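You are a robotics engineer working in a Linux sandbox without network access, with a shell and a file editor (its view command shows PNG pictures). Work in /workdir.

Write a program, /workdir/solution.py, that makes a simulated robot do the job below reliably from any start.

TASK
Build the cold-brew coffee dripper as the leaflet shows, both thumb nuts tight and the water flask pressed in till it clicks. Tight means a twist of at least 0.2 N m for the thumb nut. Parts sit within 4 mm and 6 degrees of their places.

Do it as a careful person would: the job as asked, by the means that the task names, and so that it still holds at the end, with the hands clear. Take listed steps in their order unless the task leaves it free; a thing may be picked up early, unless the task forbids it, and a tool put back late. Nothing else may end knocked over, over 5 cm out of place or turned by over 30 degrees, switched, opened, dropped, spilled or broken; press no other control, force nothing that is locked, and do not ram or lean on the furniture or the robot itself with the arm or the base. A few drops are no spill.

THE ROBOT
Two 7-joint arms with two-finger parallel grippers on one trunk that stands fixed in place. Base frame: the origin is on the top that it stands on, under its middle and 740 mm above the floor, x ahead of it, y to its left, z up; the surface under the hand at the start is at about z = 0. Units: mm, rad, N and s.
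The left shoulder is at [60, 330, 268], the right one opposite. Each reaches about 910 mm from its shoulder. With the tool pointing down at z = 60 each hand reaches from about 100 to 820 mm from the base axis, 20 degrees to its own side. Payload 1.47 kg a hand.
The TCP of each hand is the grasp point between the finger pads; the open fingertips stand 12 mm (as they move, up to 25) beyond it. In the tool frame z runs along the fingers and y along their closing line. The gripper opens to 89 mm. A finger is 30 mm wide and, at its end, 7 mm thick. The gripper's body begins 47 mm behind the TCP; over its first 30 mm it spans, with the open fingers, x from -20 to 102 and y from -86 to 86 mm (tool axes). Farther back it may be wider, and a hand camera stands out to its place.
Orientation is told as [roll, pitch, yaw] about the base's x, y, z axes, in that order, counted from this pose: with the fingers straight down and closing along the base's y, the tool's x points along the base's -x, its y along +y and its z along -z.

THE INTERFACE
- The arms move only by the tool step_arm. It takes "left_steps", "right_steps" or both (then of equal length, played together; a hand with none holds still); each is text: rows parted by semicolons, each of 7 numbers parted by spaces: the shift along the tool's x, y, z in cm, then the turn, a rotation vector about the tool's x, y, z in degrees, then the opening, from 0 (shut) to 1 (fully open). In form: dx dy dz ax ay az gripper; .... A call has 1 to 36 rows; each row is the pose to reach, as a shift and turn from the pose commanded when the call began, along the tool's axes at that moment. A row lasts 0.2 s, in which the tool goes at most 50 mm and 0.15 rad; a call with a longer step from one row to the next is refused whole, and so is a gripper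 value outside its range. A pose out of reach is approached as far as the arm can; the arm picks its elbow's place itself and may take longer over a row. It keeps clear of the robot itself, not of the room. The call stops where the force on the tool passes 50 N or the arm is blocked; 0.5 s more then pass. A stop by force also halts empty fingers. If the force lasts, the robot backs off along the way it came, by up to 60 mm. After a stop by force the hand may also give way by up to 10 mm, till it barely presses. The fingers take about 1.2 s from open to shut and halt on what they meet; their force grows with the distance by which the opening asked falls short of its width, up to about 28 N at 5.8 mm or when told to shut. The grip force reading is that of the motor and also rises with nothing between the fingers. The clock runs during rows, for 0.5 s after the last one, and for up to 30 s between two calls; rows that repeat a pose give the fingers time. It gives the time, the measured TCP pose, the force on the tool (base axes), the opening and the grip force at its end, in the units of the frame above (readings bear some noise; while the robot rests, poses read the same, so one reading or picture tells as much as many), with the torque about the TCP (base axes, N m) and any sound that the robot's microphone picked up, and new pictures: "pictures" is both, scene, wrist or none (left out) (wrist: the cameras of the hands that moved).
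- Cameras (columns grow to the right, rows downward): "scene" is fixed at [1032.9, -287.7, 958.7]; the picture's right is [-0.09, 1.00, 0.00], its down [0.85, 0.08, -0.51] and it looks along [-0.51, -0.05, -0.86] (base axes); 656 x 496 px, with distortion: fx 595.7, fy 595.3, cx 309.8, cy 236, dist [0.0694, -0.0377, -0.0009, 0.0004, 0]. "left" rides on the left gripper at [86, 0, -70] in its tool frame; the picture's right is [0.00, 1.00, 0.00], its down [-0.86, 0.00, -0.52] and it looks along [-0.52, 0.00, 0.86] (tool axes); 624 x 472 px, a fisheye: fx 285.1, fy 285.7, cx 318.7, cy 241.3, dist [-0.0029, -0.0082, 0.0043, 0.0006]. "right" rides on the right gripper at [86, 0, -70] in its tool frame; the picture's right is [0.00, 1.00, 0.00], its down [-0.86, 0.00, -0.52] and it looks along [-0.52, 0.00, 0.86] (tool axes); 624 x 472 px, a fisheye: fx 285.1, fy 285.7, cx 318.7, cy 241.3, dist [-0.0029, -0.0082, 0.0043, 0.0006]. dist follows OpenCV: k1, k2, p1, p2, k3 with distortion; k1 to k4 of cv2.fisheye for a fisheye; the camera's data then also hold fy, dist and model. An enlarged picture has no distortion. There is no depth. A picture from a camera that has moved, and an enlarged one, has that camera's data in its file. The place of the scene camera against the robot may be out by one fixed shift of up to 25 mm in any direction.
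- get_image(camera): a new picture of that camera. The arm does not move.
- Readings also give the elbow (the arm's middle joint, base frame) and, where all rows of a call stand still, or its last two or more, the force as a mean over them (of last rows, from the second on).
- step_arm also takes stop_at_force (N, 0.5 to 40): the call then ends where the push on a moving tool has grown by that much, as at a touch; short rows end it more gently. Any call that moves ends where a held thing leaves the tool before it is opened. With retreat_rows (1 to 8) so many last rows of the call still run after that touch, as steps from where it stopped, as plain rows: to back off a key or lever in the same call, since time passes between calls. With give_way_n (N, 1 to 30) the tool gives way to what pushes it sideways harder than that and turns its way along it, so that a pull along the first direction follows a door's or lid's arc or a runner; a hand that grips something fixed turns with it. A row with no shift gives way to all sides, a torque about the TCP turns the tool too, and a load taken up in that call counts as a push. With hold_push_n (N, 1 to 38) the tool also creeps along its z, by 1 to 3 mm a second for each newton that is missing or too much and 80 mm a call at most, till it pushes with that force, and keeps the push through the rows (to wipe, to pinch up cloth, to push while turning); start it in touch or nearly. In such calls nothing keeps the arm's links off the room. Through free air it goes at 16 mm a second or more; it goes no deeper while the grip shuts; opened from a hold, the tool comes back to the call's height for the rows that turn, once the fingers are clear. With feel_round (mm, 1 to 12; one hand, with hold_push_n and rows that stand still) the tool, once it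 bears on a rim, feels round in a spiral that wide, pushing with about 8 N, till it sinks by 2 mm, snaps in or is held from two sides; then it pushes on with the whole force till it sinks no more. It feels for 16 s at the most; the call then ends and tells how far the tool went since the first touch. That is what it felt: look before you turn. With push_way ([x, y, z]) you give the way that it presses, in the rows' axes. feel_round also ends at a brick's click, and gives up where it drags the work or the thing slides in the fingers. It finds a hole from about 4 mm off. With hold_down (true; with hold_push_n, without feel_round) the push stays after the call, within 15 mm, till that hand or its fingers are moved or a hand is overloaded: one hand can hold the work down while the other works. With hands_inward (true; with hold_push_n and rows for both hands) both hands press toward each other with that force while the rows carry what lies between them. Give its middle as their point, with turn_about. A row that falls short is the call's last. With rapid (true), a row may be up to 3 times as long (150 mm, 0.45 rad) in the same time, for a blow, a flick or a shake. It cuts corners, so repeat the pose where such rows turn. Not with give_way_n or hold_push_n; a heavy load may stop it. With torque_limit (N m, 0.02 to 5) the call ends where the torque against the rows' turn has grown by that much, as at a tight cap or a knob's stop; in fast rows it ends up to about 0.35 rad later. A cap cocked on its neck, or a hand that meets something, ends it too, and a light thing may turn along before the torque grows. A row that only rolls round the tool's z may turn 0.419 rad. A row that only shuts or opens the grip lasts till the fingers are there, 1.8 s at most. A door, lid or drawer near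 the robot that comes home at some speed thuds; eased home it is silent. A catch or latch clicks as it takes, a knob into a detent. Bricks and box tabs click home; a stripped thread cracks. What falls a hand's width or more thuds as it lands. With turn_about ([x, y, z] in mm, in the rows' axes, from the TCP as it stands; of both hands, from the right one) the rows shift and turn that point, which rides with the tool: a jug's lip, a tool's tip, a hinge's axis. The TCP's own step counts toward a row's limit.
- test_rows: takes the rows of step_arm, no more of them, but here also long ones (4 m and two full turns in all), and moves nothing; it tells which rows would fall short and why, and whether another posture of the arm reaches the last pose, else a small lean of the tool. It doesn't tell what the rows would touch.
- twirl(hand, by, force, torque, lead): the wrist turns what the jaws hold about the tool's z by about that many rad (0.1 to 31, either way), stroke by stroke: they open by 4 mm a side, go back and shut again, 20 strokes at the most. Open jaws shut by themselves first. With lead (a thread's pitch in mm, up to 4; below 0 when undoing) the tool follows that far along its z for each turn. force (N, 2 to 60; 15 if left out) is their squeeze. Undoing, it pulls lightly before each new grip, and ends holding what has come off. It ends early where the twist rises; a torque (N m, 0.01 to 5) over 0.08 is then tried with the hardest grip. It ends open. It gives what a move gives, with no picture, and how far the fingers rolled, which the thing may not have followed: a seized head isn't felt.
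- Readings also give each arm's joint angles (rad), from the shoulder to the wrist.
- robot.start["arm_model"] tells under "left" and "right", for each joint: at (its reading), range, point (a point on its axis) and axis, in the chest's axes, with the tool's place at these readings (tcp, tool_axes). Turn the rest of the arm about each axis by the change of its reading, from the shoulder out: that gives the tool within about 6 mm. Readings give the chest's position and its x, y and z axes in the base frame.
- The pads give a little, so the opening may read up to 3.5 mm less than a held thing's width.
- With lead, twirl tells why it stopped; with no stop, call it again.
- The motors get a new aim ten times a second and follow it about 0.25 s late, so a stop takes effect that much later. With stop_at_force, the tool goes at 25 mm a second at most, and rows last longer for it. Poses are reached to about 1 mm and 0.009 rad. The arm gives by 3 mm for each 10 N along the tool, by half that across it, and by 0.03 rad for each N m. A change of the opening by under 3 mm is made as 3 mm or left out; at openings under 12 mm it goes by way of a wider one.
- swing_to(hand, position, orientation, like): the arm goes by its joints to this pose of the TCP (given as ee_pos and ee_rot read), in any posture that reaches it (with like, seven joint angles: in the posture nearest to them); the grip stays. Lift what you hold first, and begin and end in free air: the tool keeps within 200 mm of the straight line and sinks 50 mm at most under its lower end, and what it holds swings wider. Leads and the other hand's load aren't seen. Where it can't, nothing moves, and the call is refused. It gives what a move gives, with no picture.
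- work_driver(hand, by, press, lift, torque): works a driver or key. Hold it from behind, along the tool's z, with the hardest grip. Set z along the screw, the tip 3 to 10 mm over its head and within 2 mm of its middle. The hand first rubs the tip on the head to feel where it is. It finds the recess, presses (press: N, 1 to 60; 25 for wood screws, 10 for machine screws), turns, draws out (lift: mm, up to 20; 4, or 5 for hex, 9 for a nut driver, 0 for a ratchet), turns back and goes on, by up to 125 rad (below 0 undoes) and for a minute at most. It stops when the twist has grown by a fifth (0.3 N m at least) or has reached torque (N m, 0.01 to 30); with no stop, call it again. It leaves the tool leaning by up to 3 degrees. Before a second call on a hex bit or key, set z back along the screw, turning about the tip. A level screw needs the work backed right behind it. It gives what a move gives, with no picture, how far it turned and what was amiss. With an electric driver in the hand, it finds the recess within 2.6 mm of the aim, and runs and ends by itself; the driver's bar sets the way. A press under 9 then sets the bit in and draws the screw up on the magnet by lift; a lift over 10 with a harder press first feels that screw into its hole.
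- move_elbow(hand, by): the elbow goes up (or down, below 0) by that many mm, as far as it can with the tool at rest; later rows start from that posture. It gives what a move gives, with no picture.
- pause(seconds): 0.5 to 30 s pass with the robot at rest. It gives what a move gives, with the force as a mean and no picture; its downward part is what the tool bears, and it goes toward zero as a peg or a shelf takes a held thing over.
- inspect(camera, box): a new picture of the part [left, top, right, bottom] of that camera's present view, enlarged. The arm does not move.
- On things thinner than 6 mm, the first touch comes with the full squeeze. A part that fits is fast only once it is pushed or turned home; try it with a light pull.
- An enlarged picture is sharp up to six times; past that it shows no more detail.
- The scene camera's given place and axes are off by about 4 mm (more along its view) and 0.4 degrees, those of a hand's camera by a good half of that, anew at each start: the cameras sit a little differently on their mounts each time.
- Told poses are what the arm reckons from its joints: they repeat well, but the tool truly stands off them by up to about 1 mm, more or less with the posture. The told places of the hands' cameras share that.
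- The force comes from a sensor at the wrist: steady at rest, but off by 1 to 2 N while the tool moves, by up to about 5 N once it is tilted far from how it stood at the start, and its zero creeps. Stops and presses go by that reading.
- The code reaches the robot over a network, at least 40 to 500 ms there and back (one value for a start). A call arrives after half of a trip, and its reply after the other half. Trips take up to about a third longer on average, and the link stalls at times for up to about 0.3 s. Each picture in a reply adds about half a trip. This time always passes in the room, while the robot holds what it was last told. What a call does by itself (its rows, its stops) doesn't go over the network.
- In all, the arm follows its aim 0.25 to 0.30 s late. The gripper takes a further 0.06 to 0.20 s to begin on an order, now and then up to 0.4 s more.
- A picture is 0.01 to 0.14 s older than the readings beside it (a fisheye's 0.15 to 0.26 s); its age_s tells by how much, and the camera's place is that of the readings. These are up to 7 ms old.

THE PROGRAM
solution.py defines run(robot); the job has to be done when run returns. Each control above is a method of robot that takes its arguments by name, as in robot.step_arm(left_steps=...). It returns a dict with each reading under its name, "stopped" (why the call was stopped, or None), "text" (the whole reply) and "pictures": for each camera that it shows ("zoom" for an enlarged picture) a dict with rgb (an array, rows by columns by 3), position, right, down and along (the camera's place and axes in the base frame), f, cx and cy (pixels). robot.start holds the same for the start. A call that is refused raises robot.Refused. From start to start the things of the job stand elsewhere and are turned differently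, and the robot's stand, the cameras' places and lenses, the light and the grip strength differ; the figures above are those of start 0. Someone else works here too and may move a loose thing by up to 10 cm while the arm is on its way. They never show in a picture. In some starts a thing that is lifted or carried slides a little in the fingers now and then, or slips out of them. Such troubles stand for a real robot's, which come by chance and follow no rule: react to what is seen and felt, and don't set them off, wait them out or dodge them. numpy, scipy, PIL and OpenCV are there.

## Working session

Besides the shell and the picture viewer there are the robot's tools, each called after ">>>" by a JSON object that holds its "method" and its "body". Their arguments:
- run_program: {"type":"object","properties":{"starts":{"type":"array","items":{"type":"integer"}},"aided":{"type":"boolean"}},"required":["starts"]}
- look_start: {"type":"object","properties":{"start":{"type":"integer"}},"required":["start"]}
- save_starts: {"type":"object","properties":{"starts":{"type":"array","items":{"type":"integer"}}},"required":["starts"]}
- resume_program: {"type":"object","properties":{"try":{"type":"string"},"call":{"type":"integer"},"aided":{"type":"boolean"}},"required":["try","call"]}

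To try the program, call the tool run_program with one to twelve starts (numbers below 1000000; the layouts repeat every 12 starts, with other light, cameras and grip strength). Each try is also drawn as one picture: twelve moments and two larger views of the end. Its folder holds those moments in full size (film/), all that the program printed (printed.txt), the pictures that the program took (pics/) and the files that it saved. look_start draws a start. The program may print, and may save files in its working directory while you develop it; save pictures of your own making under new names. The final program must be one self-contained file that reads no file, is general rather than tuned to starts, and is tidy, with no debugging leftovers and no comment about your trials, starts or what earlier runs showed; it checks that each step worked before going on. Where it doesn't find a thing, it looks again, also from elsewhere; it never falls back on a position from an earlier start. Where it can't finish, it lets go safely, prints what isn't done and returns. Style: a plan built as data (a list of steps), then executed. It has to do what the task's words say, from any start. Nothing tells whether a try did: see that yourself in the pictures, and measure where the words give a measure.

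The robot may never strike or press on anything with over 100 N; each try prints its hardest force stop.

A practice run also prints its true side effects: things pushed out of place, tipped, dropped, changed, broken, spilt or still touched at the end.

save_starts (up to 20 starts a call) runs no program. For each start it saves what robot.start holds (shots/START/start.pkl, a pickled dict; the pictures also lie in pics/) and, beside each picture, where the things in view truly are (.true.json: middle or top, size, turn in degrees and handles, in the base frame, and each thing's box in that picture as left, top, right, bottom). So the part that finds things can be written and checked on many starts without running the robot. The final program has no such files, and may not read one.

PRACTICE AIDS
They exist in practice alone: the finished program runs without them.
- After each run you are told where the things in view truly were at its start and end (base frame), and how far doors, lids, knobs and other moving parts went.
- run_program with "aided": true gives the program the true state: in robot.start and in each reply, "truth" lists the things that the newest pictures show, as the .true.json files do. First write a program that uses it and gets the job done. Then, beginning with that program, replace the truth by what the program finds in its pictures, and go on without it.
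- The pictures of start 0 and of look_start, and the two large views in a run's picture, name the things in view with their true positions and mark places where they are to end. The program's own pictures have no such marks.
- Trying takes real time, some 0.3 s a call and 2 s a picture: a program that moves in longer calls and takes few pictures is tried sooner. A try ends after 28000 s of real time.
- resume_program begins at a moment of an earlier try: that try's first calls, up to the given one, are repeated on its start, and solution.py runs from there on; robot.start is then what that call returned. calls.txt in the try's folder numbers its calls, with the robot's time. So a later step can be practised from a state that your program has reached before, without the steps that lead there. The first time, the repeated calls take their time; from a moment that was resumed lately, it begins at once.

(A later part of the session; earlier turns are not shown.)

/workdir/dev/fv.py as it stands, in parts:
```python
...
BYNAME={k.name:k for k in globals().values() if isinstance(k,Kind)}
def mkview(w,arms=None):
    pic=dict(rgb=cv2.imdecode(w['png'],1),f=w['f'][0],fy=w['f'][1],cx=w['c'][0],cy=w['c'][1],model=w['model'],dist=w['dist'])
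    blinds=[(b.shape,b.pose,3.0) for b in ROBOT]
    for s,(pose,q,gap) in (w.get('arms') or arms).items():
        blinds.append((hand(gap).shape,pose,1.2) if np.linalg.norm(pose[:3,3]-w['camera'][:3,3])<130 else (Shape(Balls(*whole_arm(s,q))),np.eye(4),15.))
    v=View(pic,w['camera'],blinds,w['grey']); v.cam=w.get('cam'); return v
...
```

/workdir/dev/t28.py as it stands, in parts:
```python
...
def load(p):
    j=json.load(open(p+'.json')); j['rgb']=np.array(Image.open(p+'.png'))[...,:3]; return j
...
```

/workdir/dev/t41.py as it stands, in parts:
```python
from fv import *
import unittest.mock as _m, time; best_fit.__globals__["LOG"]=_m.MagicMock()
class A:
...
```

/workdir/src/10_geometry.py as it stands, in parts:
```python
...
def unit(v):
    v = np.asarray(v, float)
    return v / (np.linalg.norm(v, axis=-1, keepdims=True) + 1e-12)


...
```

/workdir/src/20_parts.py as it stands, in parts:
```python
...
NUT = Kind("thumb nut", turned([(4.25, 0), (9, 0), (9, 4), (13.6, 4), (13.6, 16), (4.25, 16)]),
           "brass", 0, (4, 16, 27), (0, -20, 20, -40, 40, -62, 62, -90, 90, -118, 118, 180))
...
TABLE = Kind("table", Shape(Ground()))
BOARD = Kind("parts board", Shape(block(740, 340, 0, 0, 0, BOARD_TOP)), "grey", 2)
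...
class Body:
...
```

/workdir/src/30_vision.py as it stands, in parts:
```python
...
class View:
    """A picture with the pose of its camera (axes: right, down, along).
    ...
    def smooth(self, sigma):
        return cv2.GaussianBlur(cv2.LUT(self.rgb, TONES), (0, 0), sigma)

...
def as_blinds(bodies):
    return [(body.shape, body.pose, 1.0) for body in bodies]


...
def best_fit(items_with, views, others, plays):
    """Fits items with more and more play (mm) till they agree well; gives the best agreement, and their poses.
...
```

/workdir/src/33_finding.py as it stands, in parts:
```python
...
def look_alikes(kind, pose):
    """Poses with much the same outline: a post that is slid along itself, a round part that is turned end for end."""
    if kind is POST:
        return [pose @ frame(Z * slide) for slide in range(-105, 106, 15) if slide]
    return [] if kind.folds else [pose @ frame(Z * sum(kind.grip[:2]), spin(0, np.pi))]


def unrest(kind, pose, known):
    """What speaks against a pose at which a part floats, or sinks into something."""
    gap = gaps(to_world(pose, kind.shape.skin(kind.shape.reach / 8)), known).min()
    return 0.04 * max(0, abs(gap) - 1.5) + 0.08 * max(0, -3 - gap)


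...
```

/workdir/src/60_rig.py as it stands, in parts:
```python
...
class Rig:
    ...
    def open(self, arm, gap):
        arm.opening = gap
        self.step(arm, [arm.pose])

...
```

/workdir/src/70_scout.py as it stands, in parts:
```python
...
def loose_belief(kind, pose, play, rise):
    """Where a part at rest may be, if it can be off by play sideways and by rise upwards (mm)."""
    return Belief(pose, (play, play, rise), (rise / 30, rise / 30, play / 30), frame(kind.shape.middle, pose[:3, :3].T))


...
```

View /workdir/pics/m.png

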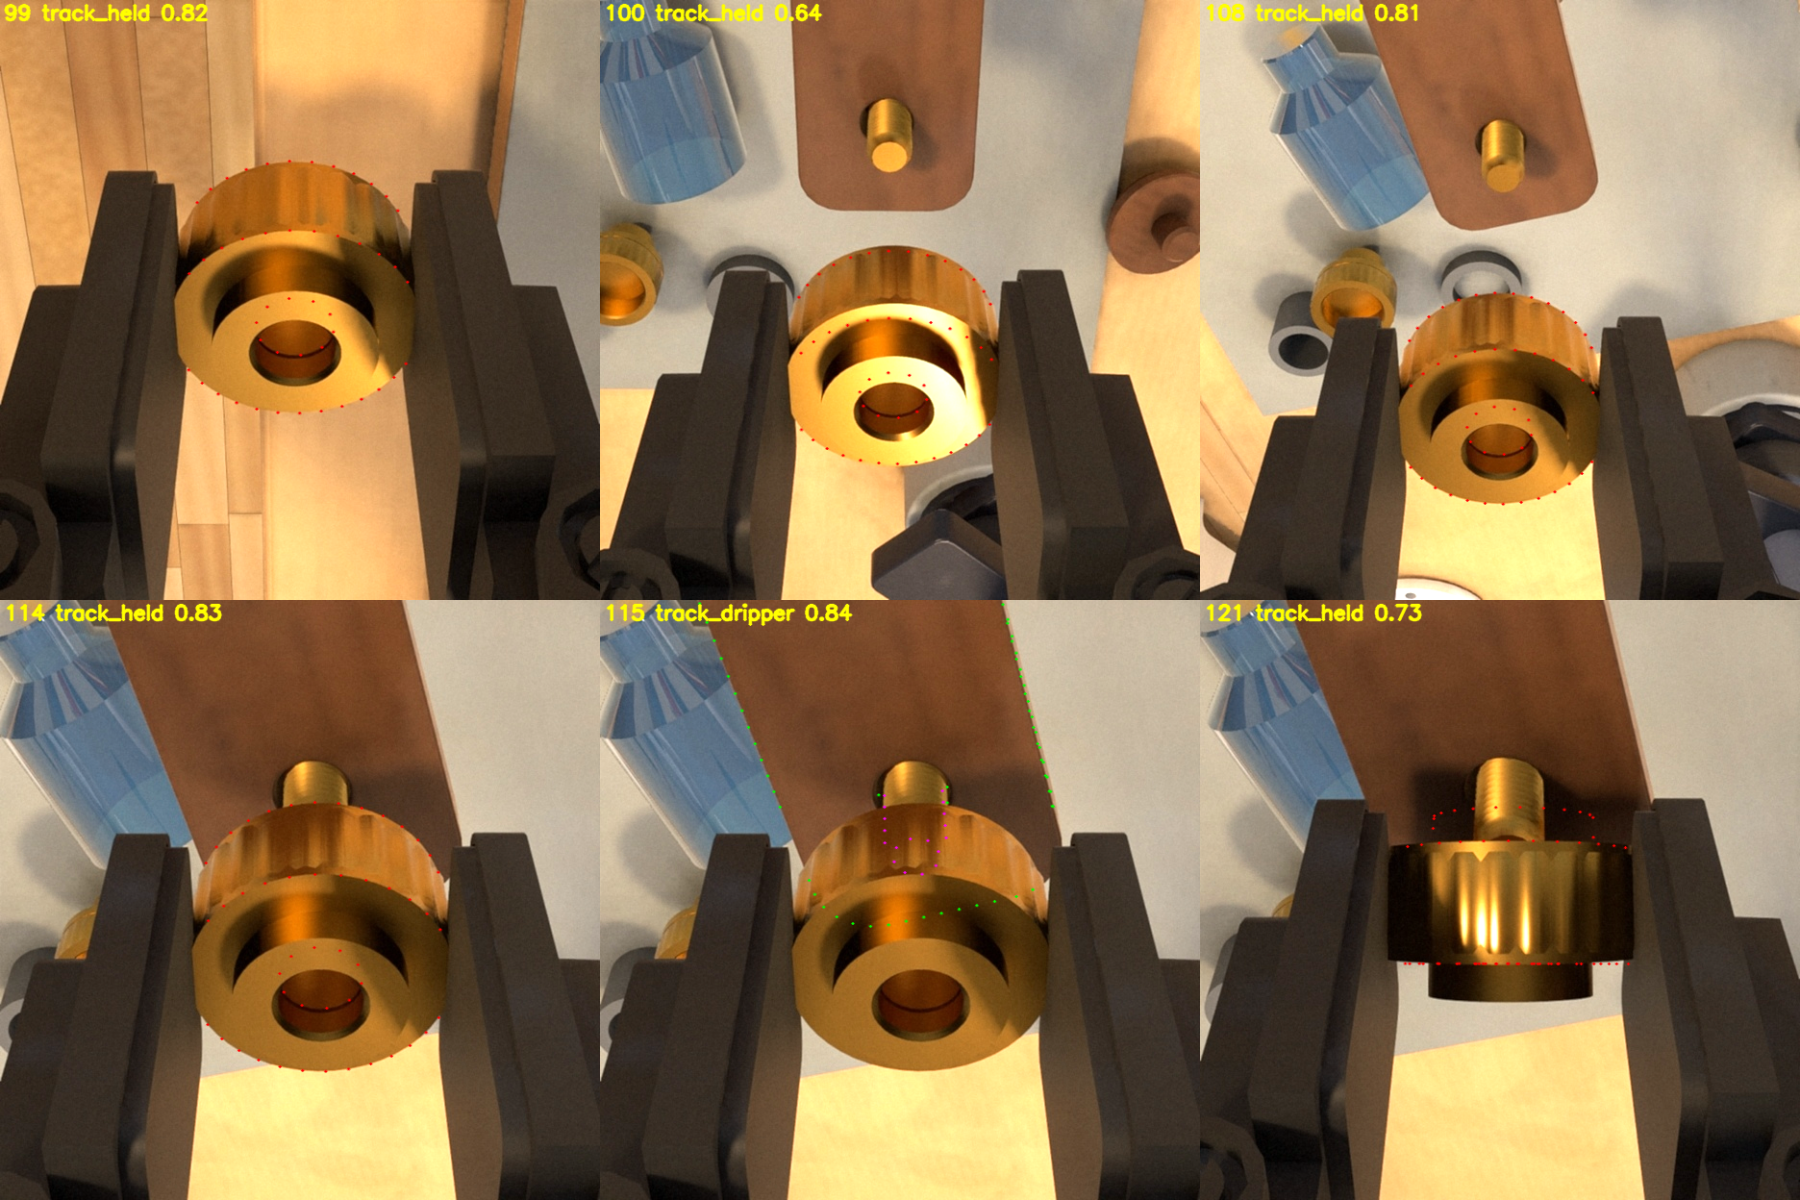

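```bash
cd /workdir; ./lg 029_start93 'zzzz' 220 | awk '/set in the first post/{exit} 1' | grep -A6 "gather thumb" | grep -v "swing_to\|step_arm"; for d in runs/02[679]_start*; do awk '/examine thumb nut/{getline; if ($1=="alikes") printf "%s %s ", $2,$3}' $d/log.txt; echo " ${d#runs/}"; done
```

```text
gather thumb nut ((1.11), ([ 606., -148.,    6.]))
  fit#11 examine thumb nut | 0.87 p3 [ 0.2 -0.3 -0. ] [-0.9  1.5 -0. ]
   alikes [0.82 0.78]
gather thumb nut ((0.92), ([ 773., -426.,    7.]))
  fit#12 examine thumb nut | 0.84 p3 [ 0.1 -0.4 -0.9] [-3.4  5.8 -0. ]
   alikes [0.81 0.79]
  fit#13 examine thumb nut | 0.82 p3 [-0.2 -0.1  0.3] [0.  0.3 0. ]
gather sieve ((0.9), ([340.,  29.,  32.]))
[0.92 0.57] [0.91 0.57]  026_start40
[0.87 0.55] [0.89 0.59]  026_start43
[0.89 0.51] [0.93 0.6 [0.93 0.59] [0.88 0.56]  026_start44
[0.91 0.43] [0.92 0.35]  026_start46
[0.91 0.49] [0.92 0.49]  026_start47
[0.88 0.44] [0.92 0.46]  026_start53
[0.9 0.45] [0.88 0.43]  026_start62
[0.75 0.76] [0.71 0.75]  026_start69
[0.89 0.49] [0.85 0.55]  027_start49
[0.92 0.6 [0.9 0.46]  027_start51
[0.92 0.53] [0.84 0.56] [0.92 0.53]  027_start54
[0.87 0.54] [0.9 0.62]  027_start56
[0.91 0.45] [0.92 0.45]  027_start60
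[0.89 0.44] [0.9 0.46] [0.04 0.21] [0.14 0.19] [0.15 0.11] [0.44 0.25] [ 0.21 [0.16 0.16] [0.26 0.23] [0.25 0.17] [0.23 0.2 [-0.17 0.3 [-0.01 -0.72] [0.17 0.17] [0.17 0.11] [0.24 0.25] [0.18 0.18] [ 0.24 [ 0.3 [0.34 0.35] [0.13 0.18] [-0.39 0.23] [0.22 0.15] [0.31 0.26] [0.19 0.14] [-0.2 -0.26] [0.13 0.18] [0.33 0.29] [-0.48 0.06] [0.39 0.3 [-0.04 -0.01] [0.22 0.22] [0.36 0.37] [0.16 0.13] [0.22 0.2 [0.43 0.3 [0.16 0.13] [0.42 0.3 [ 0.01 [-0.19 -0.12] [0.13 0.16] [0.41 0.3 [ 0.09 [0.13 0.16] [0.41 0.29] [ 0.14 [-0.06 -0.16] [0.18 0.1 [0.4 0.31] [0.19 0.3 [0.01 0.17] [0.41 0.36] [0.17 0.15] [0.18 0.09]  027_start65
[0.89 0.52] [0.92 0.47] [ 0.11 [0.89 0.47] [0.82 0.56] [0.81 0.54]  027_start74
[0.83 0.66] [0.82 0.63] [0.82 0.7 [0.81 0.67] [-0.31 0.01] [0.92 0.43] [0.85 0.64] [0.89 0.47] [0.9 0.46]  027_start81
[0.9 0.47] [0.91 0.48]  029_start84
[0.89 0.43] [0.84 0.51]  029_start85
[0.89 0.44] [0.89 0.42]  029_start86
[0.88 0.39] [0.9 0.57]  029_start87
[0.91 0.44] [0.91 0.45]  029_start88
[0.89 0.45] [0.91 0.48]  029_start89
[0.92 0.46] [0.85 0.57] [0.91 0.59]  029_start90
[0.87 0.56] [0.9 0.59]  029_start91
[0.88 0.49] [0.91 0.6  029_start92
[0.82 0.78] [0.81 0.79]  029_start93
[0.91 0.43] [0.92 0.44]  029_start94
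[0.91 0.41] [0.93 0.44] [0.92 0.54]  029_start95
```

```bash
cd /workdir/dev; cat > t43.py <<'E'
from fv import *
import unittest.mock as _m, time; best_fit.__globals__["LOG"]=_m.MagicMock()
rows=[]
for d in sorted(glob.glob('/workdir/runs/02[1679]_start*')):
    s=int(d.split('start')[1])
    if s%12!=9 and s<84 and s not in (74,54): continue
    if not os.path.exists(d+'/fits.pkl'): continue
    F=L(d+'/fits.pkl')
    for i,e in enumerate(F):
        n,p=e['items'][0][:2]
        if n!='thumb nut' or e['tag'] not in('track','examine') or e['ag'][0]<0.6: continue
        vs=[mkview(w,e['arms']) for w in e['views']]
        bodies=[Body(BYNAME[m],q) for m,q in e['bodies'] if not (m==n and np.linalg.norm(q[:3,3]-p[:3,3])<25)]
        bl=as_blinds([b for b in bodies if b.kind not in (TABLE,BOARD)])
        out=[]
        for st in (p,look_alikes(NUT,p)[0]):
            ag,(q,)=best_fit(lambda play:[(NUT.shape,loose_belief(NUT,st,play,play if len(vs)>1 else .8))],vs,bl,(3,))
            cos=np.mean([np.clip(-q[:3,2]@unit(v.eye-q[:3,3]),0,1) for v in vs])
            out+=[ag,cos,unrest(NUT,q,bodies)*(len(vs)>1)]
        rows.append((d[-11:],i,e['tag'],p[2,2],*out))
        View.smooth.cache_clear()
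import pickle; pickle.dump(rows,open('/tmp/nut.pkl','wb'))
E
sed -i 's/^import unittest/import os, unittest/' t43.py; timeout 560 python3 t43.py; python3 - <<'E'
import pickle,numpy as np
R=pickle.load(open('/tmp/nut.pkl','rb'))
for tag in('examine','track'):
  for name,f in(('up',lambda z:z>.7),('lying',lambda z:abs(z)<=.7),('down',lambda z:z<-.7)):
    S=[r for r in R if r[2]==tag and f(r[3])]
    m=np.array([(r[4]-r[6])-(r[7]-r[9]) for r in S]); c=np.array([r[5]-r[8] for r in S])
    print(tag,name,len(S),'margin',np.sort(m)[:9].round(2),'med',np.median(m).round(2))
    print('     with credit',np.sort(m+.18*c)[:9].round(2),[(S[k][0],S[k][1]) for k in np.argsort(m+.18*c)[:7]])
E
```

```text
examine up 38 margin [-0.09 -0.04 -0.02 -0.    0.25  0.25  0.26  0.27  0.28] med 0.38
     with credit [-0.22 -0.17 -0.16 -0.14  0.14  0.15  0.16  0.16  0.17] [('026_start69', 14), ('026_start69', 12), ('029_start93', 12), ('029_start93', 11), ('029_start91', 10), ('029_start90', 120), ('029_start91', 11)]
examine lying 4 margin [0.18 0.22 0.23 0.24] med 0.23
     with credit [0.18 0.27 0.27 0.28] [('027_start81', 143), ('027_start74', 120), ('027_start74', 118), ('027_start74', 119)]
examine down 12 margin [0.02 0.05 0.07 0.07 0.08 0.09 0.1  0.11 0.11] med 0.09
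     with credit [0.15 0.19 0.2  0.21 0.21 0.23 0.23 0.24 0.25] [('029_start93', 13), ('026_start69', 13), ('021_start45', 10), ('026_start69', 15), ('021_start45', 11), ('021_start45', 13), ('021_start45', 12)]
track up 145 margin [0.01 0.06 0.12 0.18 0.19 0.19 0.2  0.21 0.21] med 0.28
     with credit [-0.15 -0.09 -0.05  0.03  0.04  0.04  0.05  0.06  0.06] [('029_start93', 97), ('029_start93', 98), ('029_start91', 111), ('029_start89', 140), ('029_start90', 125), ('027_start54', 126), ('027_start54', 92)]
track lying 25 margin [-0.03 -0.   -0.    0.    0.01  0.01  0.02  0.02  0.03] med 0.2
     with credit [0.03 0.04 0.04 0.07 0.07 0.08 0.09 0.09 0.09] [('021_start45', 103), ('027_start74', 127), ('021_start45', 124), ('026_start69', 132), ('027_start81', 142), ('027_start74', 126), ('027_start81', 144)]
track down 12 margin [-0.03 -0.03 -0.01 -0.01 -0.01 -0.   -0.   -0.    0.  ] med -0.0
     with credit [0.12 0.13 0.14 0.14 0.15 0.15 0.15 0.16 0.16] [('021_start45', 97), ('026_start69', 127), ('027_start81', 136), ('027_start81', 110), ('026_start69', 126), ('021_start45', 118), ('026_start69', 105)]
```

```bash
cd /workdir; for d in runs/02[12679]_start*; do [ -f $d/log.txt ] && awk -v d=${d#runs/} '/^=====/{s=$0} /^   \[/{split($2,a,"t"); t=a[2]; if (/feel_round/ && s!~/carafe/) {match($0,/F\[[^]]*\]/); f=substr($0,RSTART,RLENGTH); match($0,/touch: \[[^]]*\]/); printf "%s %s dt=%d %s %s", d, substr(s,18), t-p, f, substr($0,RSTART+7,RLENGTH-7); w=1}; p=t} /stop at/{if(w){print "  ->",$3; w=0}} /TIPPED/{print " TIPPED"; w=0}' $d/log.txt; done | grep -v "\-2[0-9]\.[0-9]\]"; python3 dev/st2.py 029 | grep -v "^     "
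```

```text
021_start31 second post dt=13 F[0.6, 0.6, 0.4] [-6.1, -3.3, -4.1]  -> 0.67
021_start31 second nut dt=17 F[0.0, -0.5, 6.9] [-1.7, 2.4, 0.0]  -> 15.23
021_start31 second nut dt=17 F[0.5, 0.0, 6.6] [-1.5, 1.2, 0.0]  -> 15.03
021_start31 second nut dt=17 F[0.7, -0.3, 6.6] [-2.1, 2.1, 0.0]  -> 14.83
021_start36 first post dt=17 F[-1.8, -1.3, 10.4] [1.9, 3.0, -1.0]  -> 24.69
021_start36 first post dt=17 F[1.7, -3.6, 7.0] [-2.2, 0.6, -1.0]  -> 23.70
021_start36 first post dt=18 F[2.9, 0.6, 8.1] [-1.4, -1.3, -0.7]  -> 22.81
021_start42 second nut dt=7 F[-1.0, -0.9, -0.1] [2.1, 1.3, -7.1]  -> 8.66
021_start45 first post dt=17 F[1.9, -2.5, 6.3] [-2.8, 0.3, -0.5]  -> 24.02
021_start45 wide shelf dt=13 F[0.0, -0.1, -1.1]   -> -0.05
022_start37 second post dt=20 F[2.4, 3.3, 6.7] [-1.0, -0.9, -0.3]  -> -0.54
026_start53 valve dt=19 F[0.5, 1.1, 5.5] [0.0, -2.3, -0.1]  -> 0.42
026_start62 wide shelf dt=22 F[-0.2, -0.3, 0.1] [-4.0, 2.1, -80.1]  -> 0.76
026_start69 second nut dt=18 F[-0.5, 0.4, 5.8] [0.9, 1.4, 0.0]  -> 8.90
027_start49 second nut dt=11 F[-0.8, 0.5, 0.0] [1.1, -1.2, -6.5]  -> 9.01
027_start54 grounds glass dt=18 F[0.6, 0.0, 6.6] [-2.0, -0.4, -0.9]  -> 2.32
027_start60 first post dt=20 F[1.2, -1.7, 7.3] [-1.9, 0.6, -0.2]  -> -0.38
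027_start65 first nut dt=18 F[-0.2, -0.7, 8.9] [-1.7, 2.1, -0.1]  -> 12.69
027_start65 first nut dt=18 F[-0.5, -0.7, 7.8] [-1.9, 1.6, -0.1]  -> 9.09
 TIPPED
029_start85 wide shelf dt=24 F[-0.1, 0.1, -0.3] [-4.4, 1.6, -80.0]  -> 0.86
 TIPPED
029_start93 first nut dt=17 F[-0.3, -0.4, 6.2] [1.7, 1.9, 0.0] TIPPED
set in the first post 12 m2 [0.59 0.86 0.93] m3 [0.34 0.57 0.83] felt 4
set in the second post 12 m2 [0.58 1.06 1.14] m3 [0.55 0.92 1.19] felt 2
set in the carafe 12 m2 [0.9  1.74 4.34] m3 [0.58 0.88 0.93] felt 12
set in the wide shelf 13 m2 [ 0.69  1.43 55.12] m3 [0.38 0.5  0.64] felt 1
set in the grounds glass 12 m2 [0.4  0.66 1.44] m3 [0.4  0.53 0.59] felt 0
set in the sieve 12 m2 [0.51 1.14 1.2 ] m3 [0.29 0.59 0.62] felt 0
set in the narrow shelf 12 m2 [0.52 0.66 1.  ] m3 [0.4  0.59 0.77] felt 0
set in the first nut 23 m2 [0.44 0.64 0.68] m3 [0.34 0.7  0.8 ] felt 1
set in the second nut 11 m2 [0.51 1.17 1.55] m3 [0.33 0.56 0.93] felt 0
set in the valve 11 m2 [0.39 0.77 1.43] m3 [0.38 0.94 1.  ] felt 0
set in the flask 13 m2 [0.4  0.61 0.75] m3 [0.37 0.71 0.81] felt 0
set in the lid 12 m2 [0.49 0.7  0.93] m3 [0.39 0.69 0.7 ] felt 0
```

```bash
cd /workdir && ls && wc -l src/* && grep -n TIPPED runs/029_*/log.txt | head -20
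```

```text
build.sh
dev
final.sh
lg
pics
runs
shots
solution.py
src
start0
tt.py
    15 src/00_head.py
   314 src/10_geometry.py
   124 src/20_parts.py
   216 src/30_vision.py
   252 src/33_finding.py
   167 src/40_arm.py
   429 src/50_planning.py
   189 src/60_rig.py
   349 src/70_scout.py
   469 src/80_work.py
    30 src/90_plan.py
  2554 total
runs/029_start85/log.txt:213:   TIPPED
runs/029_start89/log.txt:249:   TIPPED
runs/029_start93/log.txt:421:   TIPPED
```

```bash
cd /workdir && cat src/80_work.py
```

```text
# ---------------------------------------------------------------- handling


def differs(a, b, distance, angle):
    return np.any(np.array(apart(a, b)) > (distance, angle))


def has_slid(arm, grip):
    """Whether a held part lies markedly otherwise in the hand than in an earlier grip."""
    top = frame(Z * arm.held.kind.grip[1])
    return differs(arm.grip @ top, grip @ top, 5, 0.09)


def over(arm, seat, height):
    """The tool pose, nearest to the present one, that holds a part squarely at a height over its seat."""
    body = arm.held
    axes = turn_onto(body.pose[:3, 2], seat.pose[:3, 2]) @ body.pose[:3, :3]
    if body.kind.folds:
        axes = axes @ spin(2, wrap(body.kind.folds * yaw_of(axes.T @ seat.pose[:3, 0])) / body.kind.folds)
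    return frame(seat.pose[:3, 3] + height * Z, axes) @ inverse(arm.grip)


def height_over(arm, seat):
    return arm.held.pose[2, 3] - seat.pose[2, 3]


class Hands:
    """Takes parts up and sets them down."""

    def __init__(self, rig, scout):
        self.rig, self.planner, self.scout = rig, rig.planner, scout
        self.origin = None      # the seat from which the held part was taken
        self.taken = None       # the side and the tool pose with which it was taken

    def approach(self, body, visit):
        """Brings an open hand to a part, looking at that on the way; gives the arm."""
        arm, tool = self.rig.arms[visit.side], inverse(visit.grip)
        self.scout.prepare(arm)
        self.rig.withdraw(arm, visit.opening)
        with self.planner.venturing(arm.side, visit.pose):
            self.rig.swing(arm, visit.back_joints)
        for way, pace in ((35, 10), (0, 4)):
            view = self.rig.close_up(arm.side, around(body, 15))
            if body.home is None and not self.scout.track(view, body):
                raise Astray(body, "isn't where it was")
            if body.home is not None and not self.scout.track_dripper([view], body.middle):
                raise Astray(self.scout.one(PLINTH), "isn't where it was")
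            goal = body.pose @ tool
            if differs(goal, visit.pose, 9, 0.2):
                raise Setback(f"the {body.kind.name} has moved")
            with self.planner.venturing(arm.side, visit.pose):
                self.rig.glide(arm, shifted(goal, -way * goal[:3, 2]), pace, stop_at_force=6)
        return arm

    def sees_in_hand(self, arm, view=None):
        return self.scout.track_held(view or self.rig.close_up(arm.side, around(arm.held, 15)), arm)

    def look_in_hand(self, arm, view=None):
        if not self.sees_in_hand(arm, view):
            self.rig.settle()
            raise Astray(arm.held, "doesn't lie in the hand as it should")

    def pick(self, body, visit, entry=0.0):
        """Takes a part up, out of a guide as deep as entry; gives the arm."""
        arm = self.approach(body, visit)
        self.origin, self.taken = Seat(body.pose, entry), (arm.side, visit.pose)
        self.rig.open(arm, 0)
        if abs(arm.gap + 0.3 - body.kind.grip[2]) > 3:
            self.planner.barred.append(self.taken)
            self.rig.open(arm, visit.opening)
            raise Astray(body, "isn't between the fingers as it should be")
        arm.hold(body, arm.pose @ with_axis_across(inverse(arm.pose) @ body.pose, body.kind))
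        lifts = [shifted(arm.pose, pose[:3, 3] - visit.pose[:3, 3]) for pose in visit.lifts]
        if self.rig.step(arm, lifts, stop_at_force=15)["stopped"]:
            self.rig.settle()
            raise Setback(f"the {body.kind.name} caught on something")
        self.look_in_hand(arm)
        return arm

    def descend(self, arm, seat, gate):
        """Lowers a held part till it meets something, slowly at the gate and near its seat."""
        heights = [height_over(arm, seat)]
        while heights[-1] > -6:
            heights.append(heights[-1] - (4 if 8 < heights[-1] < gate - 4 else 1))
        self.rig.step(arm, [shifted(arm.pose, (height - heights[0]) * Z) for height in heights], stop_at_force=5)

    def release(self, arm, visit):
        """Opens the hand and takes it back along its axis."""
        arm.held = None
        self.rig.open(arm, visit.opening)
        self.rig.glide(arm, shifted(arm.pose, visit.backs[-1][:3, 3] - visit.pose[:3, 3]), 10, stop_at_force=8)

    def carry(self, arm, seats):
        """Takes a held part to above one of some seats; gives the visit there, or None if there is no way."""
        for _ in range(4):
            visit = self.planner.placing(arm.side, arm.held, seats, arm.grip)
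            with contextlib.suppress(NoWay):
                if visit:
                    with self.planner.venturing(arm.side, visit.pose):
                        self.rig.swing(arm, visit.lift_joints)
                return visit
        return None

    def put_down(self, arm, seats):
        """Sets a held part down in one of some seats; tells whether there was a way to."""
        body = arm.held
        visit = self.carry(arm, seats)
        if not visit:
            return False
        self.sees_in_hand(arm)
        seat = Seat(visit.pose @ visit.grip)
        self.rig.step(arm, straight(arm.pose, over(arm, seat, 8), 8), stop_at_force=5)
        self.descend(arm, seat, 0)
        self.release(arm, visit)
        if not self.scout.track(self.rig.close_up(arm.side, around(body, 15)), body):
            raise Astray(body, "didn't stay where it was put")
        return True

    def resting_places(self, body):
        """Groups of free seats for a part: upright if it can stand, and lying if it is round or long."""
        return [self.planner.resting_places(body, lying) for lying in (False, True)
                if (body.kind.folds != 2 if lying else body.kind.stands)]

    def put_aside(self, arm):
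        """Sets a held part down on a free spot, or else where it came from."""
        self.rig.withdraw(arm)
        groups = self.resting_places(arm.held)
        if any(self.put_down(arm, seats) for seats in (groups[0], [self.origin], groups[-1])):
            self.planner.barred.append(self.taken)

    def stopovers(self, body, goal, axial):
        """The free seats from which a part can go on to a goal, and then those from which it can go to these."""
        free, goals = sum(self.resting_places(body), []), [goal]
        for axial in (axial, False):
            goals = [seat for seat in free if goals and self.planner.leads_on(body, seat, goals, axial)]
            free = [seat for seat in free if seat not in goals]
            yield goals

    def relay(self, body, entry, groups):
        """Takes a part to a seat of the first group that it can be taken to; tells whether there was one."""
        for seats in groups:
            visit = self.planner.transfer(body, seats, entry=entry)
            if visit:
                arm = self.pick(body, visit, entry)
                if not self.put_down(arm, seats):
                    raise Setback(f"there is no way to set the {body.kind.name} down")
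                return True
        return False


# ---------------------------------------------------------------- the steps


@dataclass
class Survey:
    """Finds the board, the leaflet, the plinth and the loose parts."""
    kinds: tuple
    title = "find the parts"
    action = "survey"


@dataclass
class Fit:
    """Sets a part on its hosts, with its foot at a place in the frame of each."""
    part: str
    kind: Kind
    hosts: tuple
    place: tuple
    entry: float        # how far above its place the part begins to be guided
    gate: float         # how far above its place the guide gets tight
    rest: float = 0.0   # how far above its place it comes to rest by itself
    action = "install"

    @property
    def title(self):
        return f"set in the {self.part}"


@dataclass
class Tighten:
    """Turns a nut till it takes a twist (N m)."""
    part: str
    torque: float
    title: str
    action = "tighten"


@dataclass
class Press:
    """Presses a part down by its rim, harder each time (N), till it clicks."""
    part: str
    forces: tuple
    title: str
    action = "press"


ATTEMPTS = 12
THREAD_PITCH = 1.25
RIM_GAP = 49.0      # the opening at which both fingertips bear on the flask's rim


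class Builder:
    """Carries out the steps of a plan."""

    def __init__(self, robot, plan):
        self.plan, self.bodies = plan, []
        self.rig = Rig(robot, self.bodies)
        self.planner, self.scout = self.rig.planner, Searcher(self.rig)
        self.hands = Hands(self.rig, self.scout)
        self.mishaps = Setback, robot.Refused, ValueError, LookupError, ArithmeticError, cv2.error
        self.fits = {step.part: step for step in plan if isinstance(step, Fit)}
        self.parts = {}         # the bodies of the dripper, by name
        self.done = []          # steps
        self.astray = []        # bodies that have to be found again
        self.at_nut = None      # the visit of a hand that has set a nut on and is still round it

    def carry_out(self):
        """Works through the plan; gives the steps that aren't done."""
        setbacks, troubled = collections.Counter(), False
        while left := [step for step in self.plan if step not in self.done]:
            step = left[0]
            LOG.say("=====", step.title); LOG.save()  #DEV
            try:
                if troubled and self.parts:
                    self.recover(step)
                getattr(self, step.action)(step)
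                self.done.append(step)
                self.planner.barred.clear()
                troubled = False
            except self.mishaps as setback:
                print(f"{step.title}: {setback}")
                LOG.say("SETBACK", setback, "" if isinstance(setback, Setback) else traceback.format_exc())  #DEV
                if isinstance(setback, Astray) and self.parts and setback.body not in self.astray:
                    self.astray.append(setback.body)
                setbacks[step.title] += 1
                troubled, self.at_nut = True, None
                if setbacks[step.title] == ATTEMPTS:
                    break
        self.stand_clear()
        return left

    def clear_hands(self):
        """Leaves both hands empty and out from among things."""
        for arm in self.rig.arms.values():
            if arm.held:
                self.rig.open(arm, 0)
                self.hands.put_aside(arm)
            if not arm.held and arm.opening == 0:
                self.rig.open(arm, min(FULL_GAP, arm.gap + 10))
            self.rig.withdraw(arm)

    def recover(self, step):
        """Puts down what is held, and finds again what has gone astray."""
        for body in self.astray:
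            unsupported = gaps(around(body, 0), self.planner.things(body)).min() > 8
            if unsupported and body in self.planner.things() and body.home is None:
                self.bodies.remove(body)
        self.clear_hands()
        for body in sorted(self.astray, key=lambda body: body.kind is not PLINTH):
            if body.kind is PLINTH:
                self.scout.seek_dripper()
            elif all(arm.held is not body for arm in self.rig.arms.values()):
                poses = [body.pose] if body in self.bodies else []
                self.bodies[:] = [other for other in self.bodies if other is not body]
                if isinstance(step, Fit) and step.kind is body.kind and not poses and self.depth(step, body, 60):
                    poses = [shifted(self.seat(step).pose, step.rest * Z)]
                self.scout.seek(body.kind, poses, body.middle)
            self.astray.remove(body)

    def stand_clear(self):
        for _ in range(3):
            with contextlib.suppress(*self.mishaps):
                self.clear_hands()
                for arm in self.rig.arms.values():
                    self.rig.park(arm)
                return

    def survey(self, step):
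        self.scout.survey(step.kinds)
        self.parts["plinth"] = self.scout.one(PLINTH)

    def seat(self, step):
        """Where a step's part belongs, by the latest that is known of its hosts."""
        gates = np.array([to_world(self.parts[host].pose, step.place + step.gate * Z) for host in step.hosts])
        along = gates[0] - gates[1] if len(gates) == 2 else self.parts["plinth"].pose[:3, 0]
        return Seat(frame(gates.mean(0) - step.gate * Z, spin(2, yaw_of(along))), step.entry)

    def loose(self):
        return [body for body in self.bodies if body.kind.grip and body.home is None]

    def depth(self, step, body, within=15):
        """How far a part that is at the place of a step has to be lifted to be free of it; 0 if it is elsewhere."""
        offset = body.pose[:3, 3] - self.seat(step).pose[:3, 3]
        return max(1, step.entry - offset[2]) if np.hypot(*offset[:2]) < within and offset[2] > -10 else 0

    def misfit(self, step, body, rest):
        """How far a part is from sitting in its place, or up to rest above it, as a share of what is allowed."""
        offset = body.pose[:3, 3] - self.seat(step).pose[:3, 3]
        offset[2] -= np.clip(offset[2], 0, rest)
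        LOG.say("   seated?", offset, np.degrees(body.tilt))  #DEV
        return max(np.hypot(*offset[:2]) / 3.2, abs(offset[2]) / 2.8, body.tilt / np.radians(min(5, 0.8 * step.entry)))

    def fetch(self, step):
        """Takes up a part in a grip that suits its seat; one that lies wrong, or is hemmed in, is first moved."""
        for _ in range(4):
            parts = [body for body in self.loose() if body.kind is step.kind]
            for body in parts:
                entry = self.depth(step, body)
                visit = self.planner.transfer(body, [self.seat(step)], step.kind is NUT, entry)
                if visit:
                    return self.hands.pick(body, visit, entry)
            distances = {body: gaps(around(body, 0), parts, 99).min() for body in self.loose() if body not in parts}
            neighbours = sorted((body for body in distances if distances[body] < 70), key=distances.get)
            LOG.say("RELAY")  #DEV
            moves = [(body, self.hands.stopovers(body, self.seat(step), step.kind is NUT)) for body in parts]
            moves += [(body, self.hands.resting_places(body)) for body in neighbours]
            if not any(self.hands.relay(body, self.depth(step, body), groups) for body, groups in moves):
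                break
        self.planner.barred.clear()
        raise Astray(parts[0], "can't be gripped where it seems to be")

    def line_up(self, arm, step, grip, height, plays):
        """Measures the held part and its seat in one picture, and holds it at a height over that.

        Plays are how far (mm) the dripper may be off. Tells whether it could, which it can't if the part has slid
        or meets something.
        """
        gate = self.seat(step).pose[:3, 3] + step.gate * Z
        view = self.rig.close_up(arm.side, np.vstack([around(arm.held, 10), gate + 35 * AXES, gate - 35 * AXES]))
        self.hands.look_in_hand(arm, view)
        if not self.scout.track_dripper([view], gate, plays) and plays is PLAYS:
            raise Astray(self.parts["plinth"], "isn't where it was")
        if has_slid(arm, grip):
            return False
        goal = over(arm, self.seat(step), height)
        LOG.say("   miss", (goal @ arm.grip - arm.held.pose)[:3, 3], "h", height_over(arm, self.seat(step)), "turn", np.degrees(apart(goal, arm.pose)[1]))  #DEV
        if apart(goal, arm.pose)[1] < 0.012:
            goal = shifted(arm.pose, (goal @ arm.grip - arm.held.pose)[:3, 3])
        return not self.rig.step(arm, straight(arm.pose, goal, 5), stop_at_force=5)["stopped"]

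    def sink(self, arm, step):
        """Lowers the held part into its seat, feeling round where it catches; tells whether it got there.

        Feeling can tip a part in the fingers, so that the hand sinks without it; a look tells that apart.
        """
        seat, grip, heights = self.seat(step), arm.grip, []
        for slack, push in ((min(2.5, step.entry / 5), 10), (3, 10), (3.3, 16), (3.6, None)):
            self.hands.descend(arm, seat, step.gate)
            if heights and (not self.hands.sees_in_hand(arm) or has_slid(arm, grip)):
                LOG.say("   TIPPED")  #DEV
                return False
            heights.append(height_over(arm, seat))
            LOG.say("   stop at", height_over(arm, seat), arm.force)  #DEV
            if heights[-1] < step.rest + slack:
                return True
            if not push or len(heights) > 2 and heights[-1] > max(heights[0], step.gate) - 3:
                return False
            self.rig.step(arm, [arm.pose] * 2, hold_push_n=push, feel_round=3, push_way=(-arm.pose[2, :3]).tolist())

    def insert(self, arm, step):
        """Takes the held part to its seat and into it; gives the visit of the hand."""
        for _ in range(3):
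            grip = arm.grip
            visit = self.hands.carry(arm, [self.seat(step)])
            if not visit:
                break
            if step.kind.folds == 2:
                self.rig.glide(arm, shifted(arm.pose, 55 * unit(arm.held.pose[:3, 1] * np.sign(
                    arm.held.pose[:3, 1] @ (SHOULDER[arm.side] - arm.pose[:3, 3])))))
            self.rig.sounds = ""
            stages = (step.entry + 15, PLAYS), (step.gate + 5, (0.5, 1.2)), (step.gate + 3, (0.2,))
            if all(self.line_up(arm, step, grip, *stage) for stage in stages) and self.sink(arm, step):
                return visit
            rise = step.entry + 30 - height_over(arm, self.seat(step))
            if rise > 0:
                self.rig.glide(arm, shifted(arm.pose, rise * Z), 5, stop_at_force=25)
        raise Setback(f"the {step.part} doesn't go in")

    def verify(self, arm, step, body, rest):
        """Makes sure that a part that has been let go of sits at a height over its place.

        One picture does where it leaves no doubt, unless the seat is so shallow that the part could perch on its rim.
        """
        view = self.rig.close_up(arm.side, around(body, 25))
        self.scout.track_dripper([view], body.middle)
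        if self.scout.track(view, body) and self.misfit(step, body, rest) < 0.75 and step.entry > 5:
            return
        views = self.scout.examine(body)
        if not views:
            raise Astray(body, "isn't in its place")
        self.scout.track_dripper(views, body.middle)
        if self.misfit(step, body, rest) > 1:
            raise Setback(f"the {step.part} doesn't sit right")

    def install(self, step):
        body = next((body for body in self.loose() if body.kind is step.kind and self.depth(step, body)
                     and self.misfit(step, body, step.rest) < 1), None)
        if not body:
            arm = next((arm for arm in self.rig.arms.values() if arm.held), None) or self.fetch(step)
            body, visit = arm.held, self.insert(arm, step)
            if step.kind is NUT and np.hypot(*arm.grip[:2, 3]) < 1.5 and angle_between(arm.grip[:3, 2], -Z) < 0.06:
                self.at_nut, arm.held = visit, None
            else:
                self.hands.release(arm, visit)
                self.verify(arm, step, body, step.rest)
        self.adopt(step, body, step.rest)
        if not self.at_nut:
            self.scout.move_dripper(self.parts["plinth"].pose)

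    def adopt(self, step, body, rest):
        """Makes a part one with the dripper, at a height over its place."""
        hosts = [self.parts[host].home for host in step.hosts]
        body.home = frame(np.mean([to_world(home, step.place) for home in hosts], 0) + rest * Z)
        body.pose = shifted(self.seat(step).pose, rest * Z)
        self.parts[step.part] = body

    def reach(self, body, tool):
        """The visit of a hand to a part of the dripper, with the tool at a pose in the part's frame."""
        for side in SIDES:
            visit = self.planner.placing(side, body, [Seat(body.pose, 30)], inverse(tool))
            if visit:
                return visit
        self.planner.barred.clear()
        raise Setback(f"no hand gets to the {body.kind.name}")

    def tighten(self, step):
        nut, fit_step, visit = self.parts[step.part], self.fits[step.part], self.at_nut
        if not visit:
            visit = self.reach(nut, next(tool for _, axial, tool in grips(NUT) if axial))
            self.hands.approach(nut, visit)
        arm, self.at_nut = self.rig.arms[visit.side], None
        for _ in range(5):
            reply = self.rig.call("twirl", hand=arm.side, by=31, force=15, torque=step.torque, lead=THREAD_PITCH)
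            if reply["stopped"]:
                break
        self.hands.release(arm, visit)
        self.adopt(fit_step, nut, 0)
        nut.home = None
        try:
            self.verify(arm, fit_step, nut, 0)
        except Setback as setback:
            height = nut.pose[2, 3] - self.seat(fit_step).pose[2, 3]
            if isinstance(setback, Astray) or not self.depth(fit_step, nut, 4):
                self.done.remove(fit_step)
            else:
                self.adopt(fit_step, nut, height)
            raise
        self.adopt(fit_step, nut, 0)
        if "torque asked for" not in (reply["stopped"] or ""):
            raise Setback(f"the {step.part} didn't take the twist")

    def press(self, step):
        body = self.parts[step.part]
        visit = self.reach(body, frame(Z * (body.shape.box[1, 2] + fingertip(RIM_GAP) + 5), POINTING_DOWN))
        visit.opening = RIM_GAP
        arm = self.hands.approach(body, visit)
        start = arm.pose
        for force in step.forces:
            way = int(arm.pose[2, 3] - start[2, 3]) + 23
            self.rig.step(arm, [shifted(arm.pose, -k * Z) for k in range(1, way)],
                          **({"stop_at_force": force} if force <= 40 else {}))
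            if clicked := any(sound in self.rig.sounds for sound in ("snap", "click")):
                break
        self.rig.glide(arm, shifted(start, 55 * Z), 10)
        if not clicked:
            raise Setback(f"the {step.part} didn't click")
        self.adopt(self.fits[step.part], body, 0)
```

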